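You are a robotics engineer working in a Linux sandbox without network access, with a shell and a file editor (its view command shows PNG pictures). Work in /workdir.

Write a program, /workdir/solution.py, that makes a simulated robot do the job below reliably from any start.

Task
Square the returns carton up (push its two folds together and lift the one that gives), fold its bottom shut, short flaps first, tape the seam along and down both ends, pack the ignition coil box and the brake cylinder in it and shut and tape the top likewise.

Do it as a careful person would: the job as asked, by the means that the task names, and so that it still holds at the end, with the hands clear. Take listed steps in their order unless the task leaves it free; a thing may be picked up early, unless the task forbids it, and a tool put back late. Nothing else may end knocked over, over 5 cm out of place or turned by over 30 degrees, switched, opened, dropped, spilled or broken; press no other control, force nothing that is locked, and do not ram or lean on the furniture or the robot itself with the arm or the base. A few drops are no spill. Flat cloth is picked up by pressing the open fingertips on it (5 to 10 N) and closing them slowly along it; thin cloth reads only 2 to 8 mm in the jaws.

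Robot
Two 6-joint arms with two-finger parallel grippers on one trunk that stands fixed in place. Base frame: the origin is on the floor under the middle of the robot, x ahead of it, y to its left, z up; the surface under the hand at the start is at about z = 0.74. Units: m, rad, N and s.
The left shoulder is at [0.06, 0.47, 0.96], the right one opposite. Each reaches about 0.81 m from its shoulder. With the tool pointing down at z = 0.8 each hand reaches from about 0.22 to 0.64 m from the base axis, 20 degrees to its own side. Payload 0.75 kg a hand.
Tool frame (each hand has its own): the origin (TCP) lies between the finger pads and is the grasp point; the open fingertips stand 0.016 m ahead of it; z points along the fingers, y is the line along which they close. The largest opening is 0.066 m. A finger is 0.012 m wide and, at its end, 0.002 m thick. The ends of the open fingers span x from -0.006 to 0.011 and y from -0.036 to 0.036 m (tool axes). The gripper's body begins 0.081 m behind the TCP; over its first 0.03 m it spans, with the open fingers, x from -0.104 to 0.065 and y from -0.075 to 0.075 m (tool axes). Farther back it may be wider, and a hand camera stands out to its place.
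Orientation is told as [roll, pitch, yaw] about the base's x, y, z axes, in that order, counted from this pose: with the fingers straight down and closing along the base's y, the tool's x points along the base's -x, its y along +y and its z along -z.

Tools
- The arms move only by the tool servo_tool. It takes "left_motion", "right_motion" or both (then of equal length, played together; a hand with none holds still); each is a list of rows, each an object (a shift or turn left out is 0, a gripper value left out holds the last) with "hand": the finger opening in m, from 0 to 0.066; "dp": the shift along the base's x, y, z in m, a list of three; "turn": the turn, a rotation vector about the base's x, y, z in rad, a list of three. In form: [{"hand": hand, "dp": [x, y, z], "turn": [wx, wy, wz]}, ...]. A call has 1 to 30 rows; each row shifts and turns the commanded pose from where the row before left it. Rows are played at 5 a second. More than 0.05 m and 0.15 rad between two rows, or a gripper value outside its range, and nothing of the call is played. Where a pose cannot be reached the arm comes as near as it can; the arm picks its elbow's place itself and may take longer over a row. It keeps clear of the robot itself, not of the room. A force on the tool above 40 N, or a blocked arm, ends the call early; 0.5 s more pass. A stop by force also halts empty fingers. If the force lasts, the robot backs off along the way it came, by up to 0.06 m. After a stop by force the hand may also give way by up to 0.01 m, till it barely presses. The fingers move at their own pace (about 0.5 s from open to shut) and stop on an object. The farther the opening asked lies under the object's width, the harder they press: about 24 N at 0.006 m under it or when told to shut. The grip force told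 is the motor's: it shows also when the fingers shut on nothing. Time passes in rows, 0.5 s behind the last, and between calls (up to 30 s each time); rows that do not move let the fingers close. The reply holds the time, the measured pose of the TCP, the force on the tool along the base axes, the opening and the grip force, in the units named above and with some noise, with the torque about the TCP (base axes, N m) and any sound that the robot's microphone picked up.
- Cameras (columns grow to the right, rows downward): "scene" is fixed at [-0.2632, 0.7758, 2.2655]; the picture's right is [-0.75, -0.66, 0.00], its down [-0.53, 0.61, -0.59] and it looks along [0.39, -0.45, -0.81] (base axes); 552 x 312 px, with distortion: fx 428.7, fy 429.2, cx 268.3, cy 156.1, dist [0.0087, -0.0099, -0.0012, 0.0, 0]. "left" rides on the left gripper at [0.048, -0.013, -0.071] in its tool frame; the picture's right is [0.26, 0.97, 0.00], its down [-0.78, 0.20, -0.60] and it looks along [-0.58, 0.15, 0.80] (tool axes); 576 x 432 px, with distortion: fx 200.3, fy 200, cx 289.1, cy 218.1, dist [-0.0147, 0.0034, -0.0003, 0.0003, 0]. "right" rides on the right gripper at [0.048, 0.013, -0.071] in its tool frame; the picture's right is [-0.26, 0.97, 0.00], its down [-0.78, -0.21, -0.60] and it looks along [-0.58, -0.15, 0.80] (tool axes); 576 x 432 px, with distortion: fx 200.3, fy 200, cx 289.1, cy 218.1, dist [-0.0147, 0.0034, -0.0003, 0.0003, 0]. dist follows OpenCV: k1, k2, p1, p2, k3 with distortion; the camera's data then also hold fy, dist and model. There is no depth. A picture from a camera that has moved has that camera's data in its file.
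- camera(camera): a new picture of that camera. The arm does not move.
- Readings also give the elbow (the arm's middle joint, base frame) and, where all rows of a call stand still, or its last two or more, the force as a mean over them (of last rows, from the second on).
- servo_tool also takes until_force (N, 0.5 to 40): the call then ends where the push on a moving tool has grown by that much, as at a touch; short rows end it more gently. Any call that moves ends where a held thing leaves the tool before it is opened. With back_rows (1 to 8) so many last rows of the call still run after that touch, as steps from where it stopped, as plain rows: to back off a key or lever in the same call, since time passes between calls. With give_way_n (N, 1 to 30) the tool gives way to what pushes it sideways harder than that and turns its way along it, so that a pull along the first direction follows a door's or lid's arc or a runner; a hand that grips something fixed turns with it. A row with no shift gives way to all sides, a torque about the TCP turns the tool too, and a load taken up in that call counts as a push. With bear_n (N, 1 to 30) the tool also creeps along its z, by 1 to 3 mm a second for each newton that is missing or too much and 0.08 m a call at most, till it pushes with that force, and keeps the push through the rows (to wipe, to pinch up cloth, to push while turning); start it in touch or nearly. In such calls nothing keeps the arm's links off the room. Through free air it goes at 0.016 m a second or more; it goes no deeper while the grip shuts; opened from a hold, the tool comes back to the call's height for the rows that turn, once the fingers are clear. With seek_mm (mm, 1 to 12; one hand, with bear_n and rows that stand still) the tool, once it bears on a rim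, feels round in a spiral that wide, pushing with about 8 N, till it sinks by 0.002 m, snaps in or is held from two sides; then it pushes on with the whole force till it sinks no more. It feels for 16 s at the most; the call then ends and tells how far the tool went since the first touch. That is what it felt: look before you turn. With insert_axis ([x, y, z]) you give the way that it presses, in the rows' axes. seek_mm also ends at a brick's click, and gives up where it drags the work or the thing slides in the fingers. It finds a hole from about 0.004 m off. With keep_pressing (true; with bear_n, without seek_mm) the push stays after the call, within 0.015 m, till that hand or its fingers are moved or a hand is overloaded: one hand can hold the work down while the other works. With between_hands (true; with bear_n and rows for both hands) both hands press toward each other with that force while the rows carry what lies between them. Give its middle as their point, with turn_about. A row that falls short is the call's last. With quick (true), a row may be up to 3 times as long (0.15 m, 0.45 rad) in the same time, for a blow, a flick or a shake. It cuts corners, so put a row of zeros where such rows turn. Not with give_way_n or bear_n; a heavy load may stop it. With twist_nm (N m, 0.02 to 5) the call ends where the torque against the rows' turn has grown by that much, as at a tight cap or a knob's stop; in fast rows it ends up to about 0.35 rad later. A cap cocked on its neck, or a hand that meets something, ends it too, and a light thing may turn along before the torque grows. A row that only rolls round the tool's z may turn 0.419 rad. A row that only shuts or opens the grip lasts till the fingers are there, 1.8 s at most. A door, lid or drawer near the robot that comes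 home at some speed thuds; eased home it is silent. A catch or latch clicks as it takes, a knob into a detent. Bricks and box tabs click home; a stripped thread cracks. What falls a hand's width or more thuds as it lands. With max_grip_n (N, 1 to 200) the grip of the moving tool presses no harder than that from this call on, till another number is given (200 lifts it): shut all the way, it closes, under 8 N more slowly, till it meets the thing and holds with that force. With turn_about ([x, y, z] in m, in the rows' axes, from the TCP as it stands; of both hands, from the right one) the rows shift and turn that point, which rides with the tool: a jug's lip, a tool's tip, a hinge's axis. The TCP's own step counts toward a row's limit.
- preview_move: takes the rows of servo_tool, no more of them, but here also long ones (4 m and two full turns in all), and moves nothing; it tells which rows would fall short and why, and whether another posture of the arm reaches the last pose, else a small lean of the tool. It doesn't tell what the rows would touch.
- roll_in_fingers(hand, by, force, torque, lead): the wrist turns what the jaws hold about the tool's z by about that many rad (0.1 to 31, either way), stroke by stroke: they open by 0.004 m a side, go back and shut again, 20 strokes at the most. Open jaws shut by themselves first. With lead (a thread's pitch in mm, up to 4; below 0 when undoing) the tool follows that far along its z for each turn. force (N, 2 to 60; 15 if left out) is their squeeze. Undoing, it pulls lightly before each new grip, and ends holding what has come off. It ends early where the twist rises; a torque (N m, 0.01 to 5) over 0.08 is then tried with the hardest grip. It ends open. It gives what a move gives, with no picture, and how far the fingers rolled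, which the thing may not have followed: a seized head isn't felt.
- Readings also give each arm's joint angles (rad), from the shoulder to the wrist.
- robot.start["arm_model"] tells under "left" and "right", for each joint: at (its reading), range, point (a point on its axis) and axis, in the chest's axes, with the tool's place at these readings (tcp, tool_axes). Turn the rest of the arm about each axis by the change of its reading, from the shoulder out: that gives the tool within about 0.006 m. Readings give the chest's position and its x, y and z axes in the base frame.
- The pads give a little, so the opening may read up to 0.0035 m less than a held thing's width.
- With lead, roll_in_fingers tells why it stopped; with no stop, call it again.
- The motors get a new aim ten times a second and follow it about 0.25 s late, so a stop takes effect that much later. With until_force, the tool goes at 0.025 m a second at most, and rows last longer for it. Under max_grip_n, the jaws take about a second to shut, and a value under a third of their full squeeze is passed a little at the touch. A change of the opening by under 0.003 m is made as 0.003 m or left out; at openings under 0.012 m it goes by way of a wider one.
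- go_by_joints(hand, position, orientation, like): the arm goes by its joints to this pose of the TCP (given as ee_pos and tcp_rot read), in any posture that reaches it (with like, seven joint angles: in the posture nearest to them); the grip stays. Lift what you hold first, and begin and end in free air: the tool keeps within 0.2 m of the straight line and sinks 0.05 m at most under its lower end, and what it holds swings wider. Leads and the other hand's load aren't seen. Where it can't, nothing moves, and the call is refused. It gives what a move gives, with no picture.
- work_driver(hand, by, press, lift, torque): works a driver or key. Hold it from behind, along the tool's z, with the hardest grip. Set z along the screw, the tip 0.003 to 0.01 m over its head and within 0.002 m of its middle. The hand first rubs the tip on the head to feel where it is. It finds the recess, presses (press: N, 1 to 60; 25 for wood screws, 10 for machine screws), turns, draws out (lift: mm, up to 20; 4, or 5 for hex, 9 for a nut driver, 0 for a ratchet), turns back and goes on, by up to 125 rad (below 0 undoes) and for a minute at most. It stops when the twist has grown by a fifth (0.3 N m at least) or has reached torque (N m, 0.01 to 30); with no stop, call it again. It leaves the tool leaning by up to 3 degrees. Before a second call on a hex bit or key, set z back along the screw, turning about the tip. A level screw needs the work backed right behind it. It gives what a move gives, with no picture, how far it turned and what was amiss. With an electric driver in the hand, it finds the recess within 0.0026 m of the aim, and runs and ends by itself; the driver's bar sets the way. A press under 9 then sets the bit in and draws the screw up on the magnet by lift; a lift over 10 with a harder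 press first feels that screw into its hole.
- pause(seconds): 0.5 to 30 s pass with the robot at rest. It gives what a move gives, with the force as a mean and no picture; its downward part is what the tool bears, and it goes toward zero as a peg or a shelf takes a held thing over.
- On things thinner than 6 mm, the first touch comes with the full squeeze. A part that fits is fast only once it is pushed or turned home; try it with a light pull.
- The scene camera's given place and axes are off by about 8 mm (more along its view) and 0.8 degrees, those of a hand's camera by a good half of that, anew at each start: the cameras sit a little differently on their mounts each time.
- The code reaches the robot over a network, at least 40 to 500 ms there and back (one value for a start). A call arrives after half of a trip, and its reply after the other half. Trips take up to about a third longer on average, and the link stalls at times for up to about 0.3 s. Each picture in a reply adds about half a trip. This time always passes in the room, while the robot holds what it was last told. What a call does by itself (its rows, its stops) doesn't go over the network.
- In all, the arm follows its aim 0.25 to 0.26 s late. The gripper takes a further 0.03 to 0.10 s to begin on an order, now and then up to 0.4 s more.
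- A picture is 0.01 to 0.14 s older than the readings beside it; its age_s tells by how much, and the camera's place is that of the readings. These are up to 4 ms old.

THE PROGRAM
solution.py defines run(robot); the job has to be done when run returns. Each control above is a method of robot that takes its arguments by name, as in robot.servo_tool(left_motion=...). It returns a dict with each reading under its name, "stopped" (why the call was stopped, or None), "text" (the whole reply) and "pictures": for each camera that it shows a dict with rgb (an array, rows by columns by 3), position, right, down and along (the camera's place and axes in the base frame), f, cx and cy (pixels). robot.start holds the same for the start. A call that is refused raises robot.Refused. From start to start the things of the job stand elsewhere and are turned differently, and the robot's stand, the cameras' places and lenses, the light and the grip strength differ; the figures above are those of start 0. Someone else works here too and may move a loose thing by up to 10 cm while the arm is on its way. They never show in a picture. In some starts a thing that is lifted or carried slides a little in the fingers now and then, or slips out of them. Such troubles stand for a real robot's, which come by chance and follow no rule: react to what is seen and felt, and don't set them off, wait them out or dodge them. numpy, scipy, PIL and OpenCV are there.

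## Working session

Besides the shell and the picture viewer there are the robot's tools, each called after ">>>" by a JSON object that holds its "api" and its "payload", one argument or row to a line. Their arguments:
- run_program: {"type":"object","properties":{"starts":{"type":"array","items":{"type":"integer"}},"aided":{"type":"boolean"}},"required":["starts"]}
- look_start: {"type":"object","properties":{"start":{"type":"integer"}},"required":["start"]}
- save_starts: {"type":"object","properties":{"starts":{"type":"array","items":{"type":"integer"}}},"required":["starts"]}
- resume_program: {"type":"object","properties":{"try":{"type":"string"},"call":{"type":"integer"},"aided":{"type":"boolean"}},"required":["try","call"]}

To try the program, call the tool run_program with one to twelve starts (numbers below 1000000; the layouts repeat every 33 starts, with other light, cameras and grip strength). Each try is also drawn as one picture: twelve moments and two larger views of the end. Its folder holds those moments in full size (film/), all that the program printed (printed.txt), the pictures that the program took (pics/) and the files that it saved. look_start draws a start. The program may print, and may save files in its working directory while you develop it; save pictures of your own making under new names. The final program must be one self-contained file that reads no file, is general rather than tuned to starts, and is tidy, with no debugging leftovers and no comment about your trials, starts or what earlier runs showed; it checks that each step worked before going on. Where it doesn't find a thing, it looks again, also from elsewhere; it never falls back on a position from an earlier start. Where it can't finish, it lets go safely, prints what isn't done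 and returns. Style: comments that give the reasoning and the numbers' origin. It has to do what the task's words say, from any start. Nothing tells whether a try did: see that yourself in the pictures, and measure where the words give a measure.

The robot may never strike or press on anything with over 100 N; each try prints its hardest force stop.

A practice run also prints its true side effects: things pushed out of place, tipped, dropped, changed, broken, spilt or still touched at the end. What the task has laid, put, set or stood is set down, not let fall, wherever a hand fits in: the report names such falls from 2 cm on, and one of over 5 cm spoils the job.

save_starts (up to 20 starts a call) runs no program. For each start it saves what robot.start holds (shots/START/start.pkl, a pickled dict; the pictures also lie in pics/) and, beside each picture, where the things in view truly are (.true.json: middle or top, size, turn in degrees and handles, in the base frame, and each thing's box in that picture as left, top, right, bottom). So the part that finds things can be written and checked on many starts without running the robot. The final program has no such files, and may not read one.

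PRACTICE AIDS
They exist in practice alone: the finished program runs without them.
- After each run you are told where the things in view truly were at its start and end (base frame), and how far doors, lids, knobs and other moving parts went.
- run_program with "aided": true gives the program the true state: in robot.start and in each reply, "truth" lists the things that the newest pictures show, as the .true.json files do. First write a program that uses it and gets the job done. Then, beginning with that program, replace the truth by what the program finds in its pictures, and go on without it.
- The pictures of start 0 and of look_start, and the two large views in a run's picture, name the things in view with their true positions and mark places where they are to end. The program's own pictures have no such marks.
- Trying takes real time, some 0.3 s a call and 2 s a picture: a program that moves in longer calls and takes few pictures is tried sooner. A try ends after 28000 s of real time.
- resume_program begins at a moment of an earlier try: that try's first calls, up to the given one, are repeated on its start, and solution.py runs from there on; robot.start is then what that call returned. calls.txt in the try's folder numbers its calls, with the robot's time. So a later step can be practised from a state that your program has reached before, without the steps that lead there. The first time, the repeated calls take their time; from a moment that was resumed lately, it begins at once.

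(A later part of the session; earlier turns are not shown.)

```bash
cd /workdir; cat src/p5_tube.py src/p6_flaps.py; cat dev/dry.py dev/plan.py dev/go.sh dev/harness.py
```

```text
# ---------------------------------------------------------------------------------------------- the carton's tube

def tip_at(origin, point, R):
    """The tool's pose with the end of its fingers at this point and these axes, both told in a thing's frame."""
    p, F = origin
    return backed((p + F @ point, F @ R), TIP)


def end_holds(middle, yaw, turned=0, lean=0, out=0., up=Z):
    """Both hands' poses on the carton's end walls. Their cameras point away from 'up', which turns with it."""
    origin = middle, about(Z, yaw) @ about(Y, turned)
    return {h: tip_at(origin, .022 * up + Y * side * (LONG / 2 + BOARD + out), about(X, side * lean) @ frame(-Y * side, -up))
            for h, side in SIDE.items()}


class Tube(Workplace):

    def see_carton(self, *options):
        """Keeps the option that best fits two pictures, or more from elsewhere if it does not fit well."""
        hands = [h for h in SIDE if h not in self.holding]
        target, views = self.carton.pose()[0] + Z * .04, []
        for turned, elevation, distance, span in ((50, 46, .34, (.05, .05, 0)), (95, 38, .36, (.1, .1, 20)),
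                                                  (15, 65, .45, (.2, .2, 60))):
            ways = [(h, 180 - turned * SIDE[h]) for h in hands] + [(LEFT, 125 - turned)] * (len(hands) == 1)
            views += [self.look(h, target, azimuth, elevation, distance) for h, azimuth in ways]
            match, tried = Match(views, [cardboard], 4, DECK * (not self.carton.standing)), copy.deepcopy(options or [self.carton])
            scores = [option.search(match, span) for option in tried]
            fits = [(*tried[i].fit(views), i) for i in np.argsort(scores)[-3:] if scores[i] >= max(scores) - 300]
            hits, misses, i = max(fits, key=lambda fit: fit[0] - fit[1])
            best = tried[i]
            LOG('  see_carton', round(hits / (hits + misses + 1e-6), 2), hits, [int(f[0] - f[1]) for f in fits])
            if hits > max(40, 1.5 * misses):
                self.carton = best
                self.model()
                self.park(*hands)
                return best
        raise Trouble('the carton is not found')

    def stands_at(self, spot, within):
        """A degree of yaw counts as 2 mm."""
        return norm((self.carton.state[[0, 1, 3]] - spot) * V(1, 1, .002)) < within

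    def flat_spot(self):
        """Where to square the carton: 0.345 m ahead lets its flaps rise clear of the deck, and 0.175 m to the
        right leaves the left side of the table to the parts. It is shifted where the leaflet or the gun is near."""
        room = stack([PLATFORM, self.things['leaflet'], self.things[self.gun.name]])

        def score(spot):
            flat = Carton(*spot)
            gaps = [box_distance(outline_points((*flat.pose(), V(.136, .205, .004))), room)[:, 1:].min()]
            for h, side in SIDE.items():
                q = self.arm[h].joints(tip_at(on_table(*spot), Y * side * .217, frame(heading(-90 * side, -50), -X)))
                gaps.append(-1 if q is None else self.gap(h, q, 0, room))
            return min(*gaps, .025) - norm((spot - V(.345, -.175, 0)) * V(.2, .05, .0003))

        return max(map(np.array, itertools.product((.33, .345), np.arange(-.235, -.05, .02), range(-20, 21, 5))), key=score)

    def drag_way(self, h, y, goal):
        """The poses of open fingertips over the flat carton, this far from its middle, here and at the goal. They
        keep as near its centre line as the deck and the reach allow; None where they do not."""
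        gap = self.clearance(h, OPEN, carton=False)
        for ahead, lean in itertools.product((0, .04, -.04, .08, -.08), (0, 15)):
            way = []
            for spot in (self.carton.state[[0, 1, 3]], goal):
                point = chain(on_table(*spot), (V(ahead, y, .014), DOWN))[0]
                outward = unit((point - self.arm[h].shoulder) * V(1, 1, 0))
                way.append(backed((point, about(np.cross(outward, Z), lean) @ frame(-Z, -outward)), TIP))
            if all(self.arm[h].spare(pose) > .01 and gap(self.arm[h].joints(pose)) > .012
                   for pose in (*way, shifted(way[0], Z * .05))):
                return way

    def drag_flat(self, goal):
        """Slides the flat carton under the fingertips, which grip it better than the table does (0.55 times the
        load). Only two hands can turn it; where the left one does not reach, the right one brings it nearer."""
        ways = {h: self.drag_way(h, .16 * side, goal) for h, side in SIDE.items()}
        if None in ways.values():
            goal = np.r_[goal[:2], self.carton.state[3]]
            ways = {RIGHT: self.drag_way(RIGHT, 0, goal)}
        if None in ways.values():
            raise Trouble('the flat carton cannot be reached')
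        for h, (start, _) in ways.items():
            self.travel(h, shifted(start, Z * .05), OPEN)
        self.to({h: shifted(start, Z * .006) for h, (start, _) in ways.items()}, .008)
        self.touch(ways, reach=.02)
        self.press({h: 5 * unit(end[0] - start[0]) - 10 * Z for h, (start, end) in ways.items()})
        self.to({h: (V(*end[0][:2], self.aim[h][0][2]), end[1]) for h, (_, end) in ways.items()}, .01)
        self.press({h: -3 * Z for h in ways})
        self.by({h: Z * .05 for h in ways}, .015, free=True)
        self.carton.state[[0, 1, 3]] = goal

    def folds(self):
        """A frame on the table at the lying carton's left fold, and where in it the right fold is at an angle."""
        p, R = self.carton.pose()
        origin = V(*p[:2], TABLE) + R @ Y * (LONG + SHORT * math.cos(rad(self.carton.state[4]))) / 2, R
        return origin, lambda angle: V(0, -LONG - SHORT * math.cos(rad(angle)), BOARD + SHORT * math.sin(rad(angle)))

    def set_fold(self, origin, angle):
        self.carton.state[:2] = (origin[0] - origin[1] @ Y * (LONG + SHORT * math.cos(rad(angle))) / 2)[:2]
        self.carton.state[4] = angle

    def fingertips_down(self, origin, places):
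        """Sets shut fingertips on the table just outside these places; gives their poses moved in to the places."""
        poses = {h: tip_at(origin, place, frame(heading(-90 * SIDE[h], -50), -X)) for h, place in places.items()}
        out = {h: SIDE[h] * origin[1][:, 1] for h in places}
        for h in places:
            self.travel(h, shifted(poses[h], .012 * out[h] + .04 * Z), 0)
        self.to({h: shifted(poses[h], .008 * out[h] + .006 * Z) for h in places}, .006)
        self.touch(places)
        return {h: (V(*poses[h][0][:2], self.aim[h][0][2]), poses[h][1]) for h in places}

    def open_flat(self, height=.0084, force=22):
        """Pushes the two folds together and lifts the right one, which gives. The push has a lever of only
        3.5 mm on the creases, so it must go into the lower board on the left and the upper one on the right."""
        origin, fold = self.folds()
        R = origin[1]
        poses = self.fingertips_down(origin, {LEFT: Y * .003, RIGHT: Y * (fold(2)[1] - .003)})

        def lifted(angle):
            return shifted(poses[RIGHT], Z * height + R @ (fold(angle) - fold(2)))

        self.to({LEFT: shifted(poses[LEFT], R @ V(0, .004, .001)), RIGHT: shifted(lifted(2), -.004 * R[:, 1])}, .003,
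                free=True)
        self.settle([RIGHT])
        for angle, push in ((2, 3), (2, 10), (3, force), (12, force), (25, .6 * force), (40, 6), (55, 4), (70, 3), (85, 3)):
            self.to({LEFT: poses[LEFT], RIGHT: lifted(angle)}, .006, push={h: -push * SIDE[h] * R[:, 1] for h in SIDE})
        self.hold([RIGHT], 20)
        self.through({RIGHT: [shifted(lifted(a), -.004 * Z) for a in (70, 55, 40, 28)]}, .008, push={RIGHT: 0 * Z})
        self.by({h: R @ V(0, .04 * SIDE[h], .01) for h in SIDE}, .01, free=True)
        self.by({h: Z * .08 for h in SIDE}, free=True)
        self.set_fold(origin, 25)

    def overfold(self):
        """The creases spring back by about 45 degrees, so the tube is folded on to its stop at 135. The open jaws
        straddle the right fold and press the tube on the table, since the left hand has to make way."""
        origin, fold = self.folds()
        R, start = origin[1], self.carton.state[4]

        def straddle(angle, back=0.):
            axes, half = frame(heading(90, -max(45, angle / 2)), -X), rad(max(angle, 90) / 2)
            depth = OPEN / 2 / math.tan(half) - BOARD / math.sin(half)
            return tip_at(origin, fold(angle) + (depth - back) * axes[:, 2], axes)

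        stop = self.fingertips_down(origin, {LEFT: Y * .005})[LEFT]
        self.to({LEFT: shifted(stop, Z * .001)}, .003)
        self.travel(RIGHT, straddle(start, .07), OPEN)
        self.to({RIGHT: straddle(start, .01)}, .01, free=True)
        self.through({RIGHT: [straddle(a, .005) for a in np.linspace(start, max(start, 75), 5)]}, .008, push={RIGHT: 3 * R[:, 1]})
        self.through({RIGHT: [straddle(a) for a in (85, 92)]}, .006, push={RIGHT: R[:, 1] - 8 * Z})
        self.by({LEFT: R @ V(0, .04, .04)}, .02, free=True)
        self.by({LEFT: R @ V(0, .1, .1)}, free=True)
        self.through({RIGHT: [straddle(a) for a in (105, 115, 125, 135)]}, .006, push={RIGHT: 2 * R[:, 1] - 10 * Z})
        self.hold([RIGHT], 25)
        self.through({RIGHT: [straddle(a) for a in (125, 115, 105, 97)]}, .006, push={RIGHT: -3 * Z})
        self.to({RIGHT: straddle(88, .01)}, .004, free=True)
        self.to({RIGHT: straddle(88, .08)}, .015, free=True)
        self.set_fold(origin, 88)

    def carry(self, spot, angle=0):
        """Takes the carton between both hands by its end walls, turns it by the angle about its long axis (at 90
        the side that faces the robot goes up) and stands it on the spot. The open fingertips of a hand lie 66 mm
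        apart on a wall, so friction turns the carton with them. Near the table the hands lean about that line,
        by less than the 15 degrees up to which the fingertips grip."""
        c = self.carton
        p, flip = c.pose()[0], abs(angle) == 180
        new = Carton(*spot, True, c.state[4], *c.state[5:].reshape(2, 4)[::-1 if angle else 1])
        goal, hands = new.pose()[0], functools.partial(end_holds, up=-Z if flip else Z)

        def squeeze(yaw):
            return {h: -9 * side * heading(yaw + 90, 0) for h, side in SIDE.items()}

        yaw, high = c.state[3], TABLE + .2 if angle else p[2] + .006
        lean = (20, -12) if flip else (12, 0) if angle else (12, 12)
        for h, pose in hands(p + Z * .01, yaw, 0, lean[0], .04).items():
            self.travel(h, pose, OPEN)
        self.to(hands(p - Z * .005, yaw, 0, lean[0], .008), .01, free=True)
        self.to(hands(p, yaw, 0, lean[0]), .002, push=squeeze(yaw))
        self.to(hands(V(*p[:2], high), yaw, 0, 0 if angle else 12), .012)
        for share in np.linspace(0, 1, 4)[1:]:
            now = yaw + share * (spot[2] - yaw)
            self.to(hands(V(*(p + share * (goal - p))[:2], high), now, share * angle, 0 if angle else 12), .015,
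                    push=squeeze(now))
        self.to(hands(goal + Z * (.015 if angle else .005), spot[2], angle, lean[1]), .01)
        self.to(hands(goal - Z * .004, spot[2], angle, lean[1]), .003)
        self.to(hands(goal, spot[2], angle, lean[1], .01), .003, free=True)
        self.to(hands(goal + Z * .02, spot[2], angle, lean[1], .05), .015, free=True)
        self.carton = new


# ---------------------------------------------------------------------------------------------- the flaps

END, EDGE = (LONG + BOARD) / 2, (SHORT + BOARD) / 2  # from the middle to the hinges of the short and long flaps


class Flaps(Tube):

    def top(self):
        """A frame in the middle of the standing carton's upper end, level with the long flaps' hinges."""
        p, R = self.carton.pose()
        return p + Z * HINGE[0], R

    def fold_pair(self, poses, normal, start, angles, wait):
        """Folds two flaps at once, so that the pushes cancel. poses(angle, radius) are the hands' on the flaps, and
        they push along normal(hand, angle). A hand that stays behind would slide to the hinge and lose its lever,
        so it then pushes harder. A crease keeps 0.6 of its angle once it has been held for some seconds."""
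        for h, pose in poses(start, .08).items():
            self.travel(h, shifted(pose, Z * .05), 0)
        self.to(poses(start), .012, free=True)
        force = dict.fromkeys(SIDE, 6.)
        for angle in angles:
            self.to(poses(angle), .006, push={h: force[h] * normal(h, angle) for h in SIDE})
            behind = {h: -self.lag(h) @ normal(h, angle) for h in SIDE}
            LOG('   fold', angle, np.round([*force.values()], 1), np.round([*behind.values()], 3))
            if max(behind.values()) > .03:
                raise Trouble('a flap jams')
            force = {h: np.clip(force[h] + 400 * behind[h], 3, 15) for h in SIDE}
        self.hold(SIDE, 5 * wait)
        self.through({h: [poses(a)[h] for a in np.linspace(angles[-1], .4 * angles[-1], 4)] for h in SIDE}, .008, free=True)
        self.by({h: Z * .1 + .02 * side * self.top()[1][:, 1] for h, side in SIDE.items()}, .02, free=True)

    def fold_short_flaps(self):
        """Folded to 154 degrees, which upright fingers just allow, they stay flat by themselves."""
        top = self.top()

        def poses(angle, radius=.05):
            point = V(0, END, HINGE[1] - HINGE[0]) + radius * heading(-90, 90 - angle) + .005 * heading(90, angle)
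            lean = np.interp(angle, (60, 130), (25, 0))
            return {h: tip_at(top, point * V(1, side, 1), frame(heading(-90 * side, lean - 90), -Y * side))
                    for h, side in SIDE.items()}

        self.fold_pair(poses, lambda h, angle: -top[1] @ heading(90 * SIDE[h], angle), -18,
                       (15, 45, 75, 105, 130, 145, 156), 8)
        self.carton = self.carton.but(short=92)

    def fold_long_flaps(self, sense=1):
        """Inward, or with sense -1 outward, which makes room for the gripper. The left hand takes the near flap and
        the right hand the far one, each leaning to its own side."""
        top, now = self.top(), self.carton.state[[9 + FAR, 9 + NEAR]]

        def poses(angle, radius=.068):
            point = V(-EDGE, -.015, 0) + radius * heading(0, 90 - angle) + .005 * sense * heading(180, angle)
            return {h: tip_at(top, point * V(side, side, 1), frame(heading(-90 * side, -48 if sense > 0 else -62), Z))
                    for h, side in SIDE.items()}

        if sense > 0:
            start, angles = now.min() - 16, [a for a in (-15, -2, 10, 18, 26, 34, 42, 52, 64, 77, 90) if a > now.min()]
        else:
            start, angles = now.max() + 14, (-8, -20, -32, -45)
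        self.fold_pair(poses, lambda h, angle: -sense * top[1] @ heading(90 + 90 * SIDE[h], angle), start, angles, 12)
        self.carton = self.carton.but(long=.6 * angles[-1])

    def on_seam(self, height):
        return tip_at(self.top(), V(0, .045, height), frame(heading(-90, -46), Z))

    def on_near_flap(self, height):
        return tip_at(self.top(), V(-.064, .05, height), frame(-heading(140, 42), -Z))

    def hold_flaps(self):
        """The left hand's open fingers come down on both long flaps and press them flat."""
        self.travel(LEFT, self.on_seam(.08), OPEN)
        self.to({LEFT: self.on_seam(.055)}, .01, free=True)
        self.to({LEFT: self.on_seam(.006)}, .005, push={LEFT: -14 * Z})
        self.carton = self.carton.but(long=90)

    def anchor(self):
        """The left hand presses on the near flap, out of the gun's way, so that the carton does not slide."""
        self.travel(LEFT, self.on_near_flap(.04), 0)
        self.to({LEFT: self.on_near_flap(.011)}, .008, free=True)
        self.to({LEFT: self.on_near_flap(.005)}, .001, push={LEFT: -20 * Z})
"""dry.py: runs solution.py against the kinematic stand-in"""
import os,sys,tempfile,pickle,numpy as np
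os.chdir(tempfile.mkdtemp()); G={}; exec(compile(open('/workdir/solution.py').read(),'solution.py','exec'),G)
src=open('/workdir/dev/fake.py').read().replace('from env import *','').replace('LOG=print','')
G['start']=lambda n: pickle.load(open('/workdir/shots/%d/start.pkl'%n,'rb')); exec(src,G)
f=G['Fake'](0)
if G['STATE']:
    import zlib,base64; d=pickle.loads(zlib.decompress(base64.b64decode(G['STATE']))); f.q=dict(d['q']); f.cmd=dict(d['sent']); f.start=dict(f.reply(),pictures=f.start['pictures'])
G['Carton'].search=lambda *a,**k:1000; G['Carton'].fit=lambda *a,**k:(200,0)
def _loc(s,v,near,span,*a,**k):
    if s.spot is None: s.spot=np.array({'tape gun':(.478,-.64,0),'ignition coil box':(.461,.373,14),'brake cylinder':(.409,.245,80)}[s.name],float)
    return 1
G['Thing'].locate=_loc
G['track']=lambda views,scene,guess,spread,reaches:(guess,[np.ones(50,bool)]*len(views))
G['Hands'].touch=lambda *a,**k:None
G['TableMap'].leaflet=lambda s:np.array([.62,-.15,0])
def _see(s,*o):
    hands=[h for h in G['SIDE'] if h not in s.holding]; t=s.carton.pose()[0]+G['Z']*.04
    for h,az in [(h,180-50*G['SIDE'][h]) for h in hands]+[('left',75)]*(len(hands)==1): s.look(h,t,az,46,.34)
    s.park(*hands); return s.carton
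G['Tube'].see_carton=_see; G['Workplace'].still_there=lambda *a:None
G['Match'].best=lambda s,solids,x,*a:(x,1); G['Match'].covered=lambda *a:np.ones(500)
_tg=G['Gun'].tape_gaps; G['Gun'].tape_gaps=lambda s:_tg(s) and []
G['Parts'].see_packed=lambda s,p:[s.look(h,np.r_[s.carton.pose()[0][:2],.74],90*G['SIDE'][h],80,.36) for h in ('right','left')] and s.in_carton(p.spot)
def _tm(s,v):
    s.points=np.array([.1,-1.05,.74])+.005*np.stack([*np.indices((180,330)),np.zeros((180,330))],-1); s.top=(s.points[...,1]<.43)&(s.points[...,0]>.17); s.cells=s.top*1
G['TableMap'].__init__=_tm
_r=G['Gun'].roll; G['Gun'].roll=lambda s,rows,until=None:_r(s,rows,until) or until=='rip'
_w=G['Hands'].width
G['Hands'].width=lambda s,h:_w(s,h) or {'take_gun':.022,'move_part':.05 if 'part' in sys._getframe(1).f_locals and sys._getframe(1).f_locals['part'] is s.coil else .033}.get(sys._getframe(1).f_code.co_name,0)
G['run'](f); L=open('log.txt').read().split('\n'); print('\n'.join(L[-int(sys.argv[1]) if len(sys.argv)>1 else -8:]),f.calls,'calls')
"""offline check of the part planner on the 33 layouts"""
from fake import *
import builtins
def LOG(*a): pass
def table(left,near=.17):
    t=TableMap.__new__(TableMap); t.points=V(.1,-1.05,TABLE)+.005*np.stack([*np.indices((180,330)),np.zeros((180,330))],-1); t.top=(t.points[...,1]<left-.015)&(t.points[...,0]>near); return t
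def setup(n):
    T=truth(n); s=Job(Fake(n)); s.touch=lambda *a,**k:None; s.still_there=lambda *a,**k:None; s.model=lambda *a:None
    for t in (s.coil,s.brake): t.spot=V(*T[t.name]['centre'][:2],T[t.name]['yaw']); s.things[t.name]=t.box()
    L=T.get('carton leaflet',dict(centre=(.7,-.2),yaw=-90)); yaw=L['yaw']+90; s.things['leaflet']=leaflet_box((*(V(*L['centre'][:2])-.097*heading(yaw,0)[:2]),yaw))
    s.gun.spot=V(.45,-.62,10); s.things[s.gun.name]=s.gun.box()
    c=T.get('returns carton',dict(centre=(.36,-.1),yaw=-90)); yaw=c['yaw']+90; s.carton=Carton(*(V(*c['centre'][:2])-.085*heading(yaw+90,0)[:2]),yaw)
    s.table=table(json.load(open('edges.json'))[str(n)],.28 if n in(11,14,23) else .17)
    return s
if __name__=='__main__':
  for n in (list(map(int,sys.argv[1:])) or range(33)):
    try: s=setup(n)
    except KeyError as e: print(n,'no truth',e); continue
    t0=time.time(); o='%2d flat %s'%(n,s.flat_spot()); s.see_thing=lambda *a,**k:None
    def mv(part,grasp,pick,place,spot):
        global o; o+=' %s->(%.2f %.2f %d) z%s'%(part.name[0],*spot,np.round(grasp[1][:2,2],1)); part.spot=spot; s.things[part.name]=part.box()
    def sw(part):
        global o; o+=' SWING'+part.name[0]; Parts.swing_round(s,part); d=part.spot[:2]-V(.06,.47); a=np.degrees(math.atan2(d[1],d[0])); rel=(part.spot[2]-a+90)%180-90; part.spot=V(*(part.spot[:2]+.015*unit(d)),a+np.sign(rel)*max(15,abs(rel)-50)); s.things[part.name]=part.box()
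    s.move_part=mv; s.swing_round=sw; s.park(*SIDE)
    try:
        for p in (s.coil,s.brake):
            for i in range(3):
                if s.clear_table(p): break
        s.carton=Carton(*s.middle_spot(),True,90,90,0).but(long=-27); s.see_carton=lambda *a:s.carton; s.see_packed=lambda p:s.in_carton(p.spot); o+=' ||'
        for p,y in ((s.brake,-.043),(s.coil,.014)):
            for i in range(4):
                if s.pack(p,y,.05): break
    except Trouble as e: o+=' TROUBLE %s'%e
    print(o,'%.0fs'%(time.time()-t0))
#!/bin/bash
# go.sh first stop [run:start mark|call] : builds the whole job from stage 'first' (resumed from that run's mark) to stage 'stop'
cd /workdir/dev; (cat m5.py; echo "FIRST=$1; STOP=$2; KEEP=${KEEP:-1}") > m6.py
python3 mk.py m6.py $3 $4

# ======================= development only
import pickle, base64, traceback, time, zlib
np.set_printoptions(suppress=True,precision=4,linewidth=250)
_log=open('log.txt','w'); _n=[0]
def LOG(*a): _log.write(' '.join(str(x) for x in a)+'\n'); _log.flush()
def mm(v): return ','.join('%d'%round(1000*x) for x in v)
def TRACE(views,scene,points,edges,miss):
    boxes,poses=scene; _n[0]+=1
    for i,view in enumerate(views[:3]):
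        im=view.rgb[:,:,::-1].copy(); k,n,uv,w,free=edges[i]; m=view.pixels(located(boxes,points,k),poses[i])
        for j in range(len(k)):
            cv2.circle(im,tuple(int(round(t)) for t in m[j]),1,((0,255,0) if free[j] else (255,255,0)) if w[j]>0 and abs(miss[i][j])<1.5 else (0,0,255) if free[j] else (255,0,255),-1)
        cv2.imwrite('fit%03d_%d.jpg'%(DEV[0].n,i),im)
DEV=[None,None]; RAW=[]
def SAVE(name,im): cv2.imwrite('%s%03d.jpg'%(name,DEV[0].n),im)
class Dev(Job):
    loud=False; raw=False
    def call(s,tool,**kw):
        r=super().call(tool,**kw); s.n+=1; s.note(r); DEV[1]=r
        x=[l for l in r['text'].split('\n') if l and not l.startswith(('taken','left_','right_','chest','t: ','truth','stops so far')) and (s.raw or 'joints allow' not in l)]
        if x: LOG('  NOTE #%d'%s.n,[l.replace('; the commanded pose is now the measured one','').replace(' (the readings are from after the stop)','')[:200] for l in x],*(['w',mm([s.width(h) for h in SIDE])] if r.get('stopped') else []))
        return r
    def play(s,paths,*a,**k):
        super().play(paths,*a,**k)
        if s.loud: s.tell([h for h in SIDE if h in paths])
    def note(s,r):
        t=r.get('truth') or []; s.seen=[x['name'].replace('returns carton ','') for x in t]; s.T.update(zip(s.seen,t))
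    def real(s):
        T=s.T; o=''
        if 'left wall' in s.seen and 'right wall' in s.seen:
            a,b=(V(*T[n]['centre']) for n in ('left wall','right wall')); o+=' c(%s) y%.1f'%(mm((a+b)/2),(np.degrees(math.atan2(*(a-b)[1::-1])))%180-90)
        else:
            for n in ('left wall','right wall','back wall'):
                if n in s.seen: o+=' %s(%s)'%(n[0],mm(T[n]['centre'])); break
        for n in ['left wall','right wall','back wall']:
            if n in s.seen: o+=' W%g'%round(T[n]['now'] if n!='back wall' else 180-T[n]['now'],1); break
        for e in ['bottom','top']:
            o+=' '+e[0]+':'+','.join('%s%d'%(w[0],round(T[w+' '+e+' flap']['now'])) for w in ['left','right','front','back'] if w+' '+e+' flap' in s.seen)
        return o
    def tell(s,hands=(),tag=''):
        o='#%d t%.0f %s'%(s.n,s.reply['t'],tag)
        for h in hands: o+=' %s(%s) e%s F%s w%.0f'%(h[0].upper(),mm(s.pose(h)[0]),mm(s.lag(h)),mm(V(*s.reply[h+'_contact_force'])/1000),s.width(h)*1000)
        LOG(o+s.real())
    def dump(s,v):
        d={k:x for k,x in v.__dict__.items() if k not in('red','yellow','light','card')}; d['T']={k:s.T[k] for k in s.seen}; d['rgb']=cv2.imencode('.png',v.rgb)[1]; d['carton']=s.carton and (s.carton.standing,s.carton.state.copy()); d['things']=dict(s.things); d['by']=[x.name for x in traceback.extract_stack()[-6:-2]]; d['tool']={h:s.pose(h) for h in SIDE}; d['width']={h:s.width(h) for h in SIDE}
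        pickle.dump(d,open('view%03d.pkl'%s.n,'wb')); return v
    keep=False
    def picture(s,c):
        v=super().picture(c)
        return s.dump(v) if s.keep else v
    def gunpose(s):
        if 'red tape gun' not in s.seen: return None
        g=s.T['red tape gun']; p,R=s.pose(RIGHT); c=V(*g['centre']); h=V(*g['handles'][0])
        e=unit(c-h); n=unit(np.cross(e,R[:,1])); gx=turn(-n*.1808)@e; return h,np.column_stack([gx,np.cross(n,gx),n])
    def guntell(s,tag=''):
        g=s.gunpose()
        if g is None: return LOG('   gun unseen',tag)
        p,R=chain(inverse(s.pose(RIGHT)),g); o=-R.T@p; r=chain(g,(ROLLER,np.eye(3))); r=chain(inverse(s.top()),r); a=-r[1][:,0]
        LOG('   gun',tag,'pivot %.1f swing %.1f at %s w%.1f | roller %s th %.0f lat %.0f'%(np.degrees(math.atan2(R[0,0],R[2,0])),np.degrees(math.asin(R[1,0])),mm(o),1000*s.width(RIGHT),mm(r[0]),np.degrees(math.atan2(a[2],-a[1])),np.degrees(a[0])))
    def model(s,tag=''):
        c=s.carton; LOG('   model',tag,'c(%s) y%.1f W%.1f'%(mm(c.pose()[0]),*c.state[3:5]),np.round(c.state[5:]).astype(int),'| true'+s.real())
    stop=99
    def persist(s,step,*a,**k):
        def w(*a):
            if s.n>s.n0: s.mark(step.__name__)
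            return step(*a)
        w.__name__=step.__name__; return super().persist(w,*a,**k)
    def stage(s,i,name):
        LOG('=====',i,name); s.now=i
        if i>=s.stop: s.mark('end'); raise SystemExit
    def mark(s,name):
        if 't' not in DEV[1]: s.call('pause',seconds=.5)
        d={k:v for k,v in s.__dict__.items() if k not in('robot','reply','views','gun','coil','brake','table','way_back')}; d['spots']={k:getattr(s,k).spot for k in ('gun','coil','brake')}; d['cells']=s.table and np.int8([s.table.cells,s.table.top])
        d['arm']={h:a.error for h,a in s.arm.items()}; d['carton']=s.carton and s.carton.__dict__
        pickle.dump(d,open('mark_%s_%d.pkl'%(name,s.n),'wb')); LOG('-',name,'#%d'%s.n,'t%.0f'%s.reply['t'])
def start_picture(robot): return dict(rgb=np.zeros((8,8,3),np.uint8),position=Z,right=X,down=Y,along=Z,f=1,cx=0,cy=0)
def run(robot):
    s=DEV[0]=Dev(robot); s.n=0; s.T={}; s.note(robot.start)
    if STATE:
        d=pickle.loads(zlib.decompress(base64.b64decode(STATE)))
        for h,e in d.pop('arm').items(): s.arm[h].error=e
        c=d.pop('carton')
        for k,v in d.pop('spots',{}).items(): getattr(s,k).spot=v
        if c: s.carton=Carton(0,0,0); s.carton.__dict__.update(c)
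        cells=d.pop('cells',None)
        if cells is not None: s.table=TableMap.__new__(TableMap); s.table.cells,s.table.top=cells[0],cells[1]>0; s.table.points=V(.1,-1.05,TABLE)+.005*np.stack([*np.indices((180,330)),np.zeros((180,330))],-1)
        s.__dict__.update(d)
    s.n0=s.n
    try: main(s)
    except SystemExit: pass
    except Exception: LOG('\n'.join(l for l in traceback.format_exc().split('\n') if '^' not in l and '~~' not in l)[-500:]); s.tell(SIDE)
```

```bash
cd /workdir; cat src/p2_eye.py; cd dev; cat f.sh l.sh ed.py mk.py m5.py fake.py
```

```text
# ---------------------------------------------------------------------------------------------- pictures

TABLE = .74
TABLE_TOP = block((-1, -2, 0), (2, 2, TABLE))
PLATFORM = block((-.4, -.56, .78), (.185, .56, .85))  # the robot's own deck overhangs the table
DECK = [PLATFORM, *(block((0, y - .06, .85), (.12, y + .06, 1)) for y in (.47, -.47))]  # with the arms' feet


def colour_cast(hues):
    """How far the table's hue, the commonest one near green, lies from that in neutral light."""
    neutral = found = V(-.3, .18)
    for radius in (.2, .15, .12, .12):
        near = hues[norm(hues - found, axis=1) < radius]
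        found = np.median(near, 0) if len(near) else found
    return found - neutral


class View:
    """A picture with its lens. Its pose is the camera's place and its axes right, down, along."""

    def __init__(self, picture, cast=None):
        self.rgb = picture['rgb']
        self.size = V(*self.rgb.shape[1::-1])
        self.pose = V(*picture['position']), np.column_stack([picture[k] for k in ('right', 'down', 'along')])
        self.focus, self.centre = V(picture['f'], picture.get('fy', picture['f'])), V(picture['cx'], picture['cy'])
        self.distortion = V(*picture.get('dist', [0] * 5))
        self.hidden = []  # boxes that stand in the way
        # Ratios of the colours do not change with the brightness. Without the camera's cast, log(red / green) and
        # log(green / blue) are -0.3 and 0.18 on the table, 0.2 and 0.36 on cardboard and 0.5 and 1.1 on tape.
        r, g, b = np.log(cv2.GaussianBlur(self.rgb.astype(np.float32), (0, 0), .8) + 4).transpose(2, 0, 1)
        hues, self.light = np.stack([r - g, g - b], -1), (r + g + b) / 3
        self.cast = colour_cast(hues[self.light > 3.5]) if cast is None else cast
        self.red, self.yellow = np.float32(hues - self.cast).transpose(2, 0, 1)
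        self.card = np.clip((self.red + .3) / .5, 0, 1) * np.clip((self.red + self.yellow + .05) / .5, 0, 1)

    def pixels(self, points, pose=None):
        p, R = pose or self.pose
        d = (points - p) @ R
        x, y = (d[..., i] / np.maximum(d[..., 2], 1e-3) for i in (0, 1))
        k1, k2, p1, p2, k3 = self.distortion
        r = np.minimum(x * x + y * y, 5)
        gain = 1 + r * (k1 + r * (k2 + r * k3))
        bent = [x * gain + 2 * p1 * x * y + p2 * r, y * gain + 2 * p2 * x * y + p1 * r]
        return np.stack(bent, -1) * self.focus + self.centre

    def rays(self, uv, pose=None):
        flat = cv2.undistortPoints(((uv - self.centre) / self.focus).reshape(-1, 1, 2), np.eye(3), self.distortion)
        d = np.c_[flat[:, 0], np.ones(len(uv))] @ (pose or self.pose)[1].T
        return d / norm(d, axis=1, keepdims=True)

    def shows(self, uv, margin=5):
        return ((uv > margin) & (uv < self.size - 1 - margin)).all(-1)

    def paint(self, solids, shrink):
        """A picture, shrunk by that much, of convex solids (points, number), with the nearer ones on top."""
        picture, (eye, R) = np.zeros((self.size[::-1] // shrink).astype(int), np.uint8), self.pose
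        for points, number in sorted(solids, key=lambda solid: -norm(solid[0].mean(0) - eye)):
            if ((points - eye) @ R[:, 2]).max() > .01:
                uv = np.clip((self.pixels(points) + .5) / shrink - .5, -2000, 2000)
                cv2.fillConvexPoly(picture, cv2.convexHull(np.int32(uv * 8)), number, shift=3)
        return picture

    def gains(self, colour, shrink, others=()):
        """From 1 where the picture has this colour to -1 where not; 0 where something may stand in the way."""
        image = cv2.resize(np.clip(colour(self), -1, 1), np.int32(self.size // shrink), interpolation=cv2.INTER_AREA)
        return image * (self.paint([(corners(box), 1) for box in [*self.hidden, *others]], shrink) == 0)

    def at(self, image, points):
        """What an image of this view's size holds where the points show; 0 outside it."""
        uv = self.pixels(points)
        return sample(image, uv) * self.shows(uv)


class Match:
    """Scores solids (points, colour) by the pixels of their colours that they cover in the views."""

    def __init__(self, views, colours, shrink, others=()):
        self.views, self.shrink, self.numbers = views, shrink, {c: i + 2 for i, c in enumerate(colours)}
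        self.gains = [[view.gains(colour, shrink, others) for colour in colours] for view in views]

    def covered(self, solids):
        solids = [(points, self.numbers.get(colour, 1)) for points, colour in solids]
        pictures = [view.paint(solids, self.shrink) for view in self.views]
        return np.concatenate([gain[picture == i + 2] for picture, gains in zip(pictures, self.gains)
                               for i, gain in enumerate(gains)])

    def best(self, solids, x, steps, span=0):
        """The x for which solids(x) score most, and that score: first on a grid within span, then by simplex."""
        def loss(k):
            return -self.covered(solids(x + steps * k)).sum()

        k = V(*min(itertools.product(*(np.arange(-n, n + 1) for n in np.floor(span / steps + 1e-6))), key=loss))
        for size in (.5, -.25):
            simplex = k + size * np.eye(len(x) + 1, len(x))
            k = minimize(loss, k, method='Nelder-Mead', options=dict(initial_simplex=simplex, xatol=.03, fatol=1e9)).x
        return x + steps * k, -loss(k)


def sample(image, uv):
    return map_coordinates(image, [uv[..., 1], uv[..., 0]], order=1, mode='nearest')


def cast(origin, rays, boxes):
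    """How far each ray goes till it meets one of the boxes, and that face's outward normal."""
    middle, axes, half = boxes
    start, d = np.einsum('bi,bij->bj', origin - middle, axes), np.einsum('ni,bij->nbj', rays, axes) + 1e-9
    enter = -start / d - half / abs(d)
    t = enter.max(2)
    t = np.where((t < (-start / d + half / abs(d)).min(2)) & (t > 0), t, np.inf)
    i, box = np.arange(len(rays)), t.argmin(1)
    axis = enter[i, box].argmax(1)
    return t[i, box], -axes[box, :, axis] * np.sign(d[i, box, axis])[:, None]


def edge_points(halves):
    """Points every 11 mm along the boxes' long edges: the box, the place in shares of its half sizes, the axis."""
    return stack([(box, np.roll([t, a, b], axis), axis) for box, half in enumerate(halves)
                  for axis in np.flatnonzero(half > .011)
                  for t in np.linspace(-1, 1, 2 * int(half[axis] / .0055) + 1)[1::2]
                  for a in (1, -1) for b in (1, -1)])


def located(boxes, points, chosen):
    box, share = points[0][chosen], points[1][chosen]
    return boxes[0][box] + np.einsum('nij,nj->ni', boxes[1][box], share * boxes[2][box])


def outline(view, pose, boxes, points):
    """The edge points that should show, their outward normals in the picture, and whether the room is behind
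    them (else it is a board that faces another way)."""
    (box, share, axis), eye = points, pose[0]
    i = np.arange(len(box))
    P, R = located(boxes, points, i), boxes[1][box]
    one, other = (R[i, :, (axis + k) % 3] * share[i, (axis + k) % 3, None] for k in (1, 2))
    uv = view.pixels(P, pose)
    rim = ((eye - P) * one).sum(1) * ((eye - P) * other).sum(1) < 0
    k = np.flatnonzero(rim & view.shows(uv) & ((P - eye) @ pose[1][:, 2] > .03))
    if not len(k):
        return k, np.zeros((0, 2)), np.zeros(0, bool)
    P, uv = P[k], uv[k]
    normal = (view.pixels(P + 1e-3 * R[k, :, axis[k]], pose) - uv)[:, ::-1] * V(1, -1)
    normal *= np.sign(((view.pixels(P + 1e-4 * (one + other)[k], pose) - uv) * normal).sum(1))[:, None]
    normal /= norm(normal, axis=1, keepdims=True) + 1e-12
    depth = norm(P - eye, axis=1)
    within, beside, beyond = (cast(eye, view.rays(uv + step * normal, pose), boxes) for step in (-4, 1, 4))
    free = np.isinf(beside[0]) & np.isinf(beyond[0])
    crease = np.isfinite(within[0] + beside[0] + beyond[0]) & ((within[1] * beyond[1]).sum(1) < .8)
    keep = (free | crease) & (cast(eye, (P - eye) / depth[:, None], boxes)[0] > depth - .0015)
    for step in (-5, 5):
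        keep &= cast(eye, view.rays(uv + step * normal, pose), stack(view.hidden + DECK))[0] > depth + .03
    return k[keep], normal[keep], free[keep]


def find_edges(view, uv, normal, free, reach):
    """How far out along each normal the edge really lies, and how well it shows (0: not at all). Against the
    room the cardboard's colour ends there; against another board the brightness changes."""
    steps = np.arange(-reach - 3., reach + 4)
    line, aside = uv[:, None] + steps[:, None] * normal[:, None], V(-1, 1) * normal[:, None, ::-1]
    card, light = (sum(sample(image, line + k * aside) for k in (-2, 0, 2)) / 3 for image in (view.card, view.light))
    fall = (card[:, :-6] + card[:, 1:-5] + 2 * card[:, 2:-4] - 2 * card[:, 4:-2] - card[:, 5:-1] - card[:, 6:]) / 4
    change = 4 * abs(light[:, 2:-4] - light[:, 4:-2]) * (np.minimum(card[:, :-6], card[:, 6:]) > .5)
    score, steps = np.where(free[:, None], fall, np.minimum(change, .5 + .1 * change)), steps[3:-3]
    i, j = np.arange(len(uv)), np.clip((score * (1 - .3 * (steps / reach) ** 2)).argmax(1), 1, len(steps) - 2)
    before, peak, after = score[i, j - 1], score[i, j], score[i, j + 1]
    found = (peak >= np.maximum(before, after)) & (peak > .18)
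    fine = found * .5 * (before - after) / np.minimum(before - 2 * peak + after, -1e-6)
    return steps[j] + fine, found * np.minimum(2 * peak, 1) * np.where(free, 1, .5)


def track(views, scene, guess, spread, reaches):
    """Fits scene(x) -> (boxes, the views' poses) to the edges in the views, looking for them within fewer pixels
    each round. The guess counts as right to within spread. Gives x, and for each view whether each point
    of the outline against the room was found within 1.5 pixels."""
    x, points = guess.copy(), edge_points(scene(guess)[0][2])

    def misses(x):
        boxes, poses = scene(x)
        return [((view.pixels(located(boxes, points, k), pose) - uv) * normal).sum(1)
                for view, pose, (k, normal, uv, _, _) in zip(views, poses, edges)]

    for reach in reaches:
        (boxes, poses), edges = scene(x), []
        for view, pose in zip(views, poses):
            k, normal, free = outline(view, pose, boxes, points)
            uv = view.pixels(located(boxes, points, k), pose)
            offset, weight = find_edges(view, uv, normal, free, reach)
            edges.append((k, normal, uv + offset[:, None] * normal, weight * (free | (reach <= 6)), free))
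        weight, miss, step = np.concatenate([e[3] for e in edges]), np.concatenate(misses(x)), 0 * x
        J = np.column_stack([(np.concatenate(misses(x + 1e-3 * d)) - miss) / 1e-3 for d in np.diag(spread)])
        for scale in np.geomspace(reach / 2, max(.7, reach / 8), 5):  # Geman-McClure: far misses count little
            w = weight / (1 + ((miss + J @ step) / scale) ** 2) ** 2 / (2 + scale ** 2)
            information = J.T @ (w[:, None] * J) + np.eye(len(x))
            step = -np.linalg.solve(information, J.T @ (w * miss) + (x - guess) / spread)
        x = x + step * spread
    hits = [((abs(miss) < 1.5) & (e[3] > 0))[e[4]] for miss, e in zip(misses(x), edges)]
    TRACE(views, scene(x), points, edges, misses(x))
    return x, hits


# ---------------------------------------------------------------------------------------------- the carton

# Inside length and width, thickness of the board, length of a flap, half the height of a wall; and how far
# the hinges of the long and the short flaps lie from the middle.
LONG, SHORT, BOARD, FLAP, HALF = .24, .17, .004, .085, .0505
HINGE = (.051, .047)
FAR, R_END, NEAR, L_END = range(4)  # the walls of the standing carton; lying, the first is on the table


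def cardboard(view):
    return 4 * view.card - 2.4


class Carton:
    """Four walls on a parallelogram, and a flap on both ends of each. The state is x, y, z of the middle, yaw,
    the angle at the folds (90 when square) and the angles of the flaps at the lower or near end and at the upper
    or far end (0 in line with the wall, 90 shut), in m and degrees."""

    def __init__(self, x, y, yaw, standing=False, fold=2., lower=0, upper=0):
        self.standing = standing
        self.state = V(x, y, TABLE + HINGE[0] + FLAP * math.cos(rad(np.max(lower))), yaw, fold, *[0] * 8)
        self.state[5:9], self.state[9:] = lower, upper
        if np.min(lower) > 80:
            self.state[2] = TABLE + HINGE[0] + BOARD / 2

    def pose(self, state=None):
        """The middle, and axes that are the base's turned by the yaw."""
        x, y, z, yaw, fold = (self.state if state is None else state)[:5]
        return V(x, y, z if self.standing else TABLE + BOARD + SHORT / 2 * math.sin(rad(fold))), about(Z, yaw)

    def boards(self, state=None):
        state = self.state if state is None else state
        fold, flaps = rad(state[4]), rad(state[5:]).reshape(2, 4)
        rise = SHORT / 2 * V(0, -math.cos(fold), math.sin(fold))
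        corners, out = [Y * LONG / 2 - rise, -Y * LONG / 2 - rise, -Y * LONG / 2 + rise, Y * LONG / 2 + rise], []
        for i in range(4):
            a, b = corners[i], corners[(i + 1) % 4]
            half, along = norm(b - a) / 2, unit(b - a)
            normal = V(0, -along[2], along[1])
            middle = (a + b + normal * BOARD) / 2
            out.append((middle, (X, along, normal), (HALF, half, BOARD / 2)))
            for end, angle in zip((-X, X), flaps[:, i]):
                u, n = end * math.cos(angle) - normal * math.sin(angle), end * math.sin(angle) + normal * math.cos(angle)
                out.append((middle + end * HINGE[i % 2] + u * FLAP / 2, (u, along, n),
                            (FLAP / 2, half - (.001, .003)[i % 2], BOARD / 2)))
        (middle, axes, half), (p, R) = stack(out), self.pose(state)
        R = R @ about(Y, -90) if self.standing else R
        return p + middle @ R.T, R @ axes.transpose(0, 2, 1), half

    def but(self, fold=None, short=None, long=None):
        """A copy with another angle at the folds or at the upper short or long flaps."""
        other = copy.deepcopy(self)
        for places, angle in (([4], fold), ([9 + R_END, 9 + L_END], short), ([9 + FAR, 9 + NEAR], long)):
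            if angle is not None:
                other.state[places] = angle
        return other

    def search(self, match, span):
        """Moves the model, within span (m, m, degrees), to where it covers most cardboard and least else."""
        boards, p = [corners(box) for box in zip(*self.boards())], self.pose()[0]

        def solids(d):
            return [(p + V(d[0], d[1], 0) + (points - p) @ about(Z, d[2]).T, cardboard) for points in boards]

        shift, score = match.best(solids, np.zeros(3), V(.05, .05, 20), V(*span))
        self.state[[0, 1, 3]] += shift
        return score

    def fit(self, views):
        """Fits the state to the views' edges; each camera may be off by 1.5 mm and 0.003 rad. Gives how many
        points of the outline were found and how many were not."""
        def scene(x):
            errors = x[13:].reshape(-1, 6)
            return self.boards(x[:13]), [(v.pose[0] + e[:3], turn(e[3:]) @ v.pose[1]) for v, e in zip(views, errors)]

        spread = V(.01, .01, .002, 3, 4, *[2] * 4, *[6 if self.standing else 2] * 4, *([.0015] * 3 + [.003] * 3) * len(views))
        x, hits = track(views, scene, np.r_[self.state, np.zeros(6 * len(views))], spread, (14, 10, 6, 4, 3, 3))
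        self.state, hits = x[:13], np.concatenate(hits)
        return hits.sum(), (~hits).sum()
#!/bin/bash
# f.sh [pattern] [run] : short digest of the logs of the last run
n=${2:-$(ls /workdir/runs | tail -1 | cut -c1-3)}
for d in /workdir/runs/${n}_*; do echo "== $(basename $d)"; cat $d/log.txt $d/printed.txt | grep -E "${1:-TROUBLE|Stopped|Error|^=====|NOTE.*(stopped|thud|crack)}" | cut -c1-${3:-190}; done
#!/bin/bash
# l.sh [lines] : tail of the logs of the last run
d=$(ls -d /workdir/runs/* | tail -1); n=$(basename $d | cut -c1-3); for d in /workdir/runs/${n}_*; do echo == $(basename $d); cat $d/log.txt $d/printed.txt | tail -${1:-60} | cut -c1-${2:-260}; done
def sub(f,a,b,n=1):
    f='/workdir/'+f; s=open(f).read(); assert s.count(a)==n,(f,a,s.count(a)); open(f,'w').write(s.replace(a,b))
def span(f,a,b,new):
    f='/workdir/'+f; s=open(f).read(); assert s.count(a)==1,(f,a,s.count(a)); i=s.index(a); j=s.index(b,i) if b else len(s); open(f,'w').write(s[:i]+new+s[j:])
P={i:'src/'+n for i,n in enumerate(['p1_arm.py','p2_eye.py','p3_things.py','p4_place.py','p5_tube.py','p6_flaps.py','p7_gun.py','p8_parts.py','p9_job.py'],1)}
"""mk.py main.py [run[:start] mark]  -> solution.py"""
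import sys,glob,base64,zlib,py_compile
s=''.join(open(f).read() for f in sorted(glob.glob('/workdir/src/p[0-9]*.py')))+open('/workdir/dev/harness.py').read()+open('/workdir/dev/'+sys.argv[1]).read()
st=''
if len(sys.argv)>2:
    r=sys.argv[2].split(':'); f=sorted(glob.glob('/workdir/runs/%03d_start%s/mark_%s.pkl'%(int(r[0]),r[1] if len(r)>1 else '*',('*_%s' if sys.argv[3].isdigit() else '%s_*')%sys.argv[3])))[0]
    st=base64.b64encode(zlib.compress(open(f,'rb').read())).decode(); print('resume',f.split('/')[3],f.split('_')[-1][:-4])
open('/workdir/solution.py','w').write(s+'\nSTATE=%r\n'%st); py_compile.compile('/workdir/solution.py',doraise=True)
def main(s):
    s.first=FIRST; s.stop=STOP; s.keep=KEEP; s.loud=False
    s.work(FIRST)
"""Kinematic stand-in for the robot: checks code paths and reach offline."""
from env import *
class Fake:
    def __init__(s,n=0):
        s.start=start(n); s.q={h:np.delete(s.start[h+'_joint angles'],2) for h in SIDE}; s.arm={h:Arm(h) for h in SIDE}
        s.cmd={h:s.arm[h].told(s.q[h]-s.arm[h].give(s.q[h])[0]) for h in SIDE}; s.w={h:.066 for h in SIDE}; s.t=0; s.calls=0
    def reply(s):
        r={'stopped':None,'text':'','t':s.t}; s.calls+=1
        for h in SIDE: r[h+'_joint angles']=np.insert(s.q[h],2,0); r[h+'_width']=s.w[h]; r[h+'_contact_force']=r[h+'_torque']=[0,0,0]
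        return r
    def servo_tool(s,**kw):
        for h in SIDE:
            for row in kw.get(h+'_motion',[]):
                s.cmd[h]=s.cmd[h][0]+row['dp'],turn(row['turn'])@s.cmd[h][1]; s.w[h]=row.get('hand',s.w[h]); s.t+=.2
            q=s.arm[h].joints(s.cmd[h])
            if q is not None: s.q[h]=q+s.arm[h].give(q)[0]
        return s.reply()
    def camera(s,camera):
        r=s.reply(); r['pictures']={camera:s.start['pictures'][camera]}; return r
```

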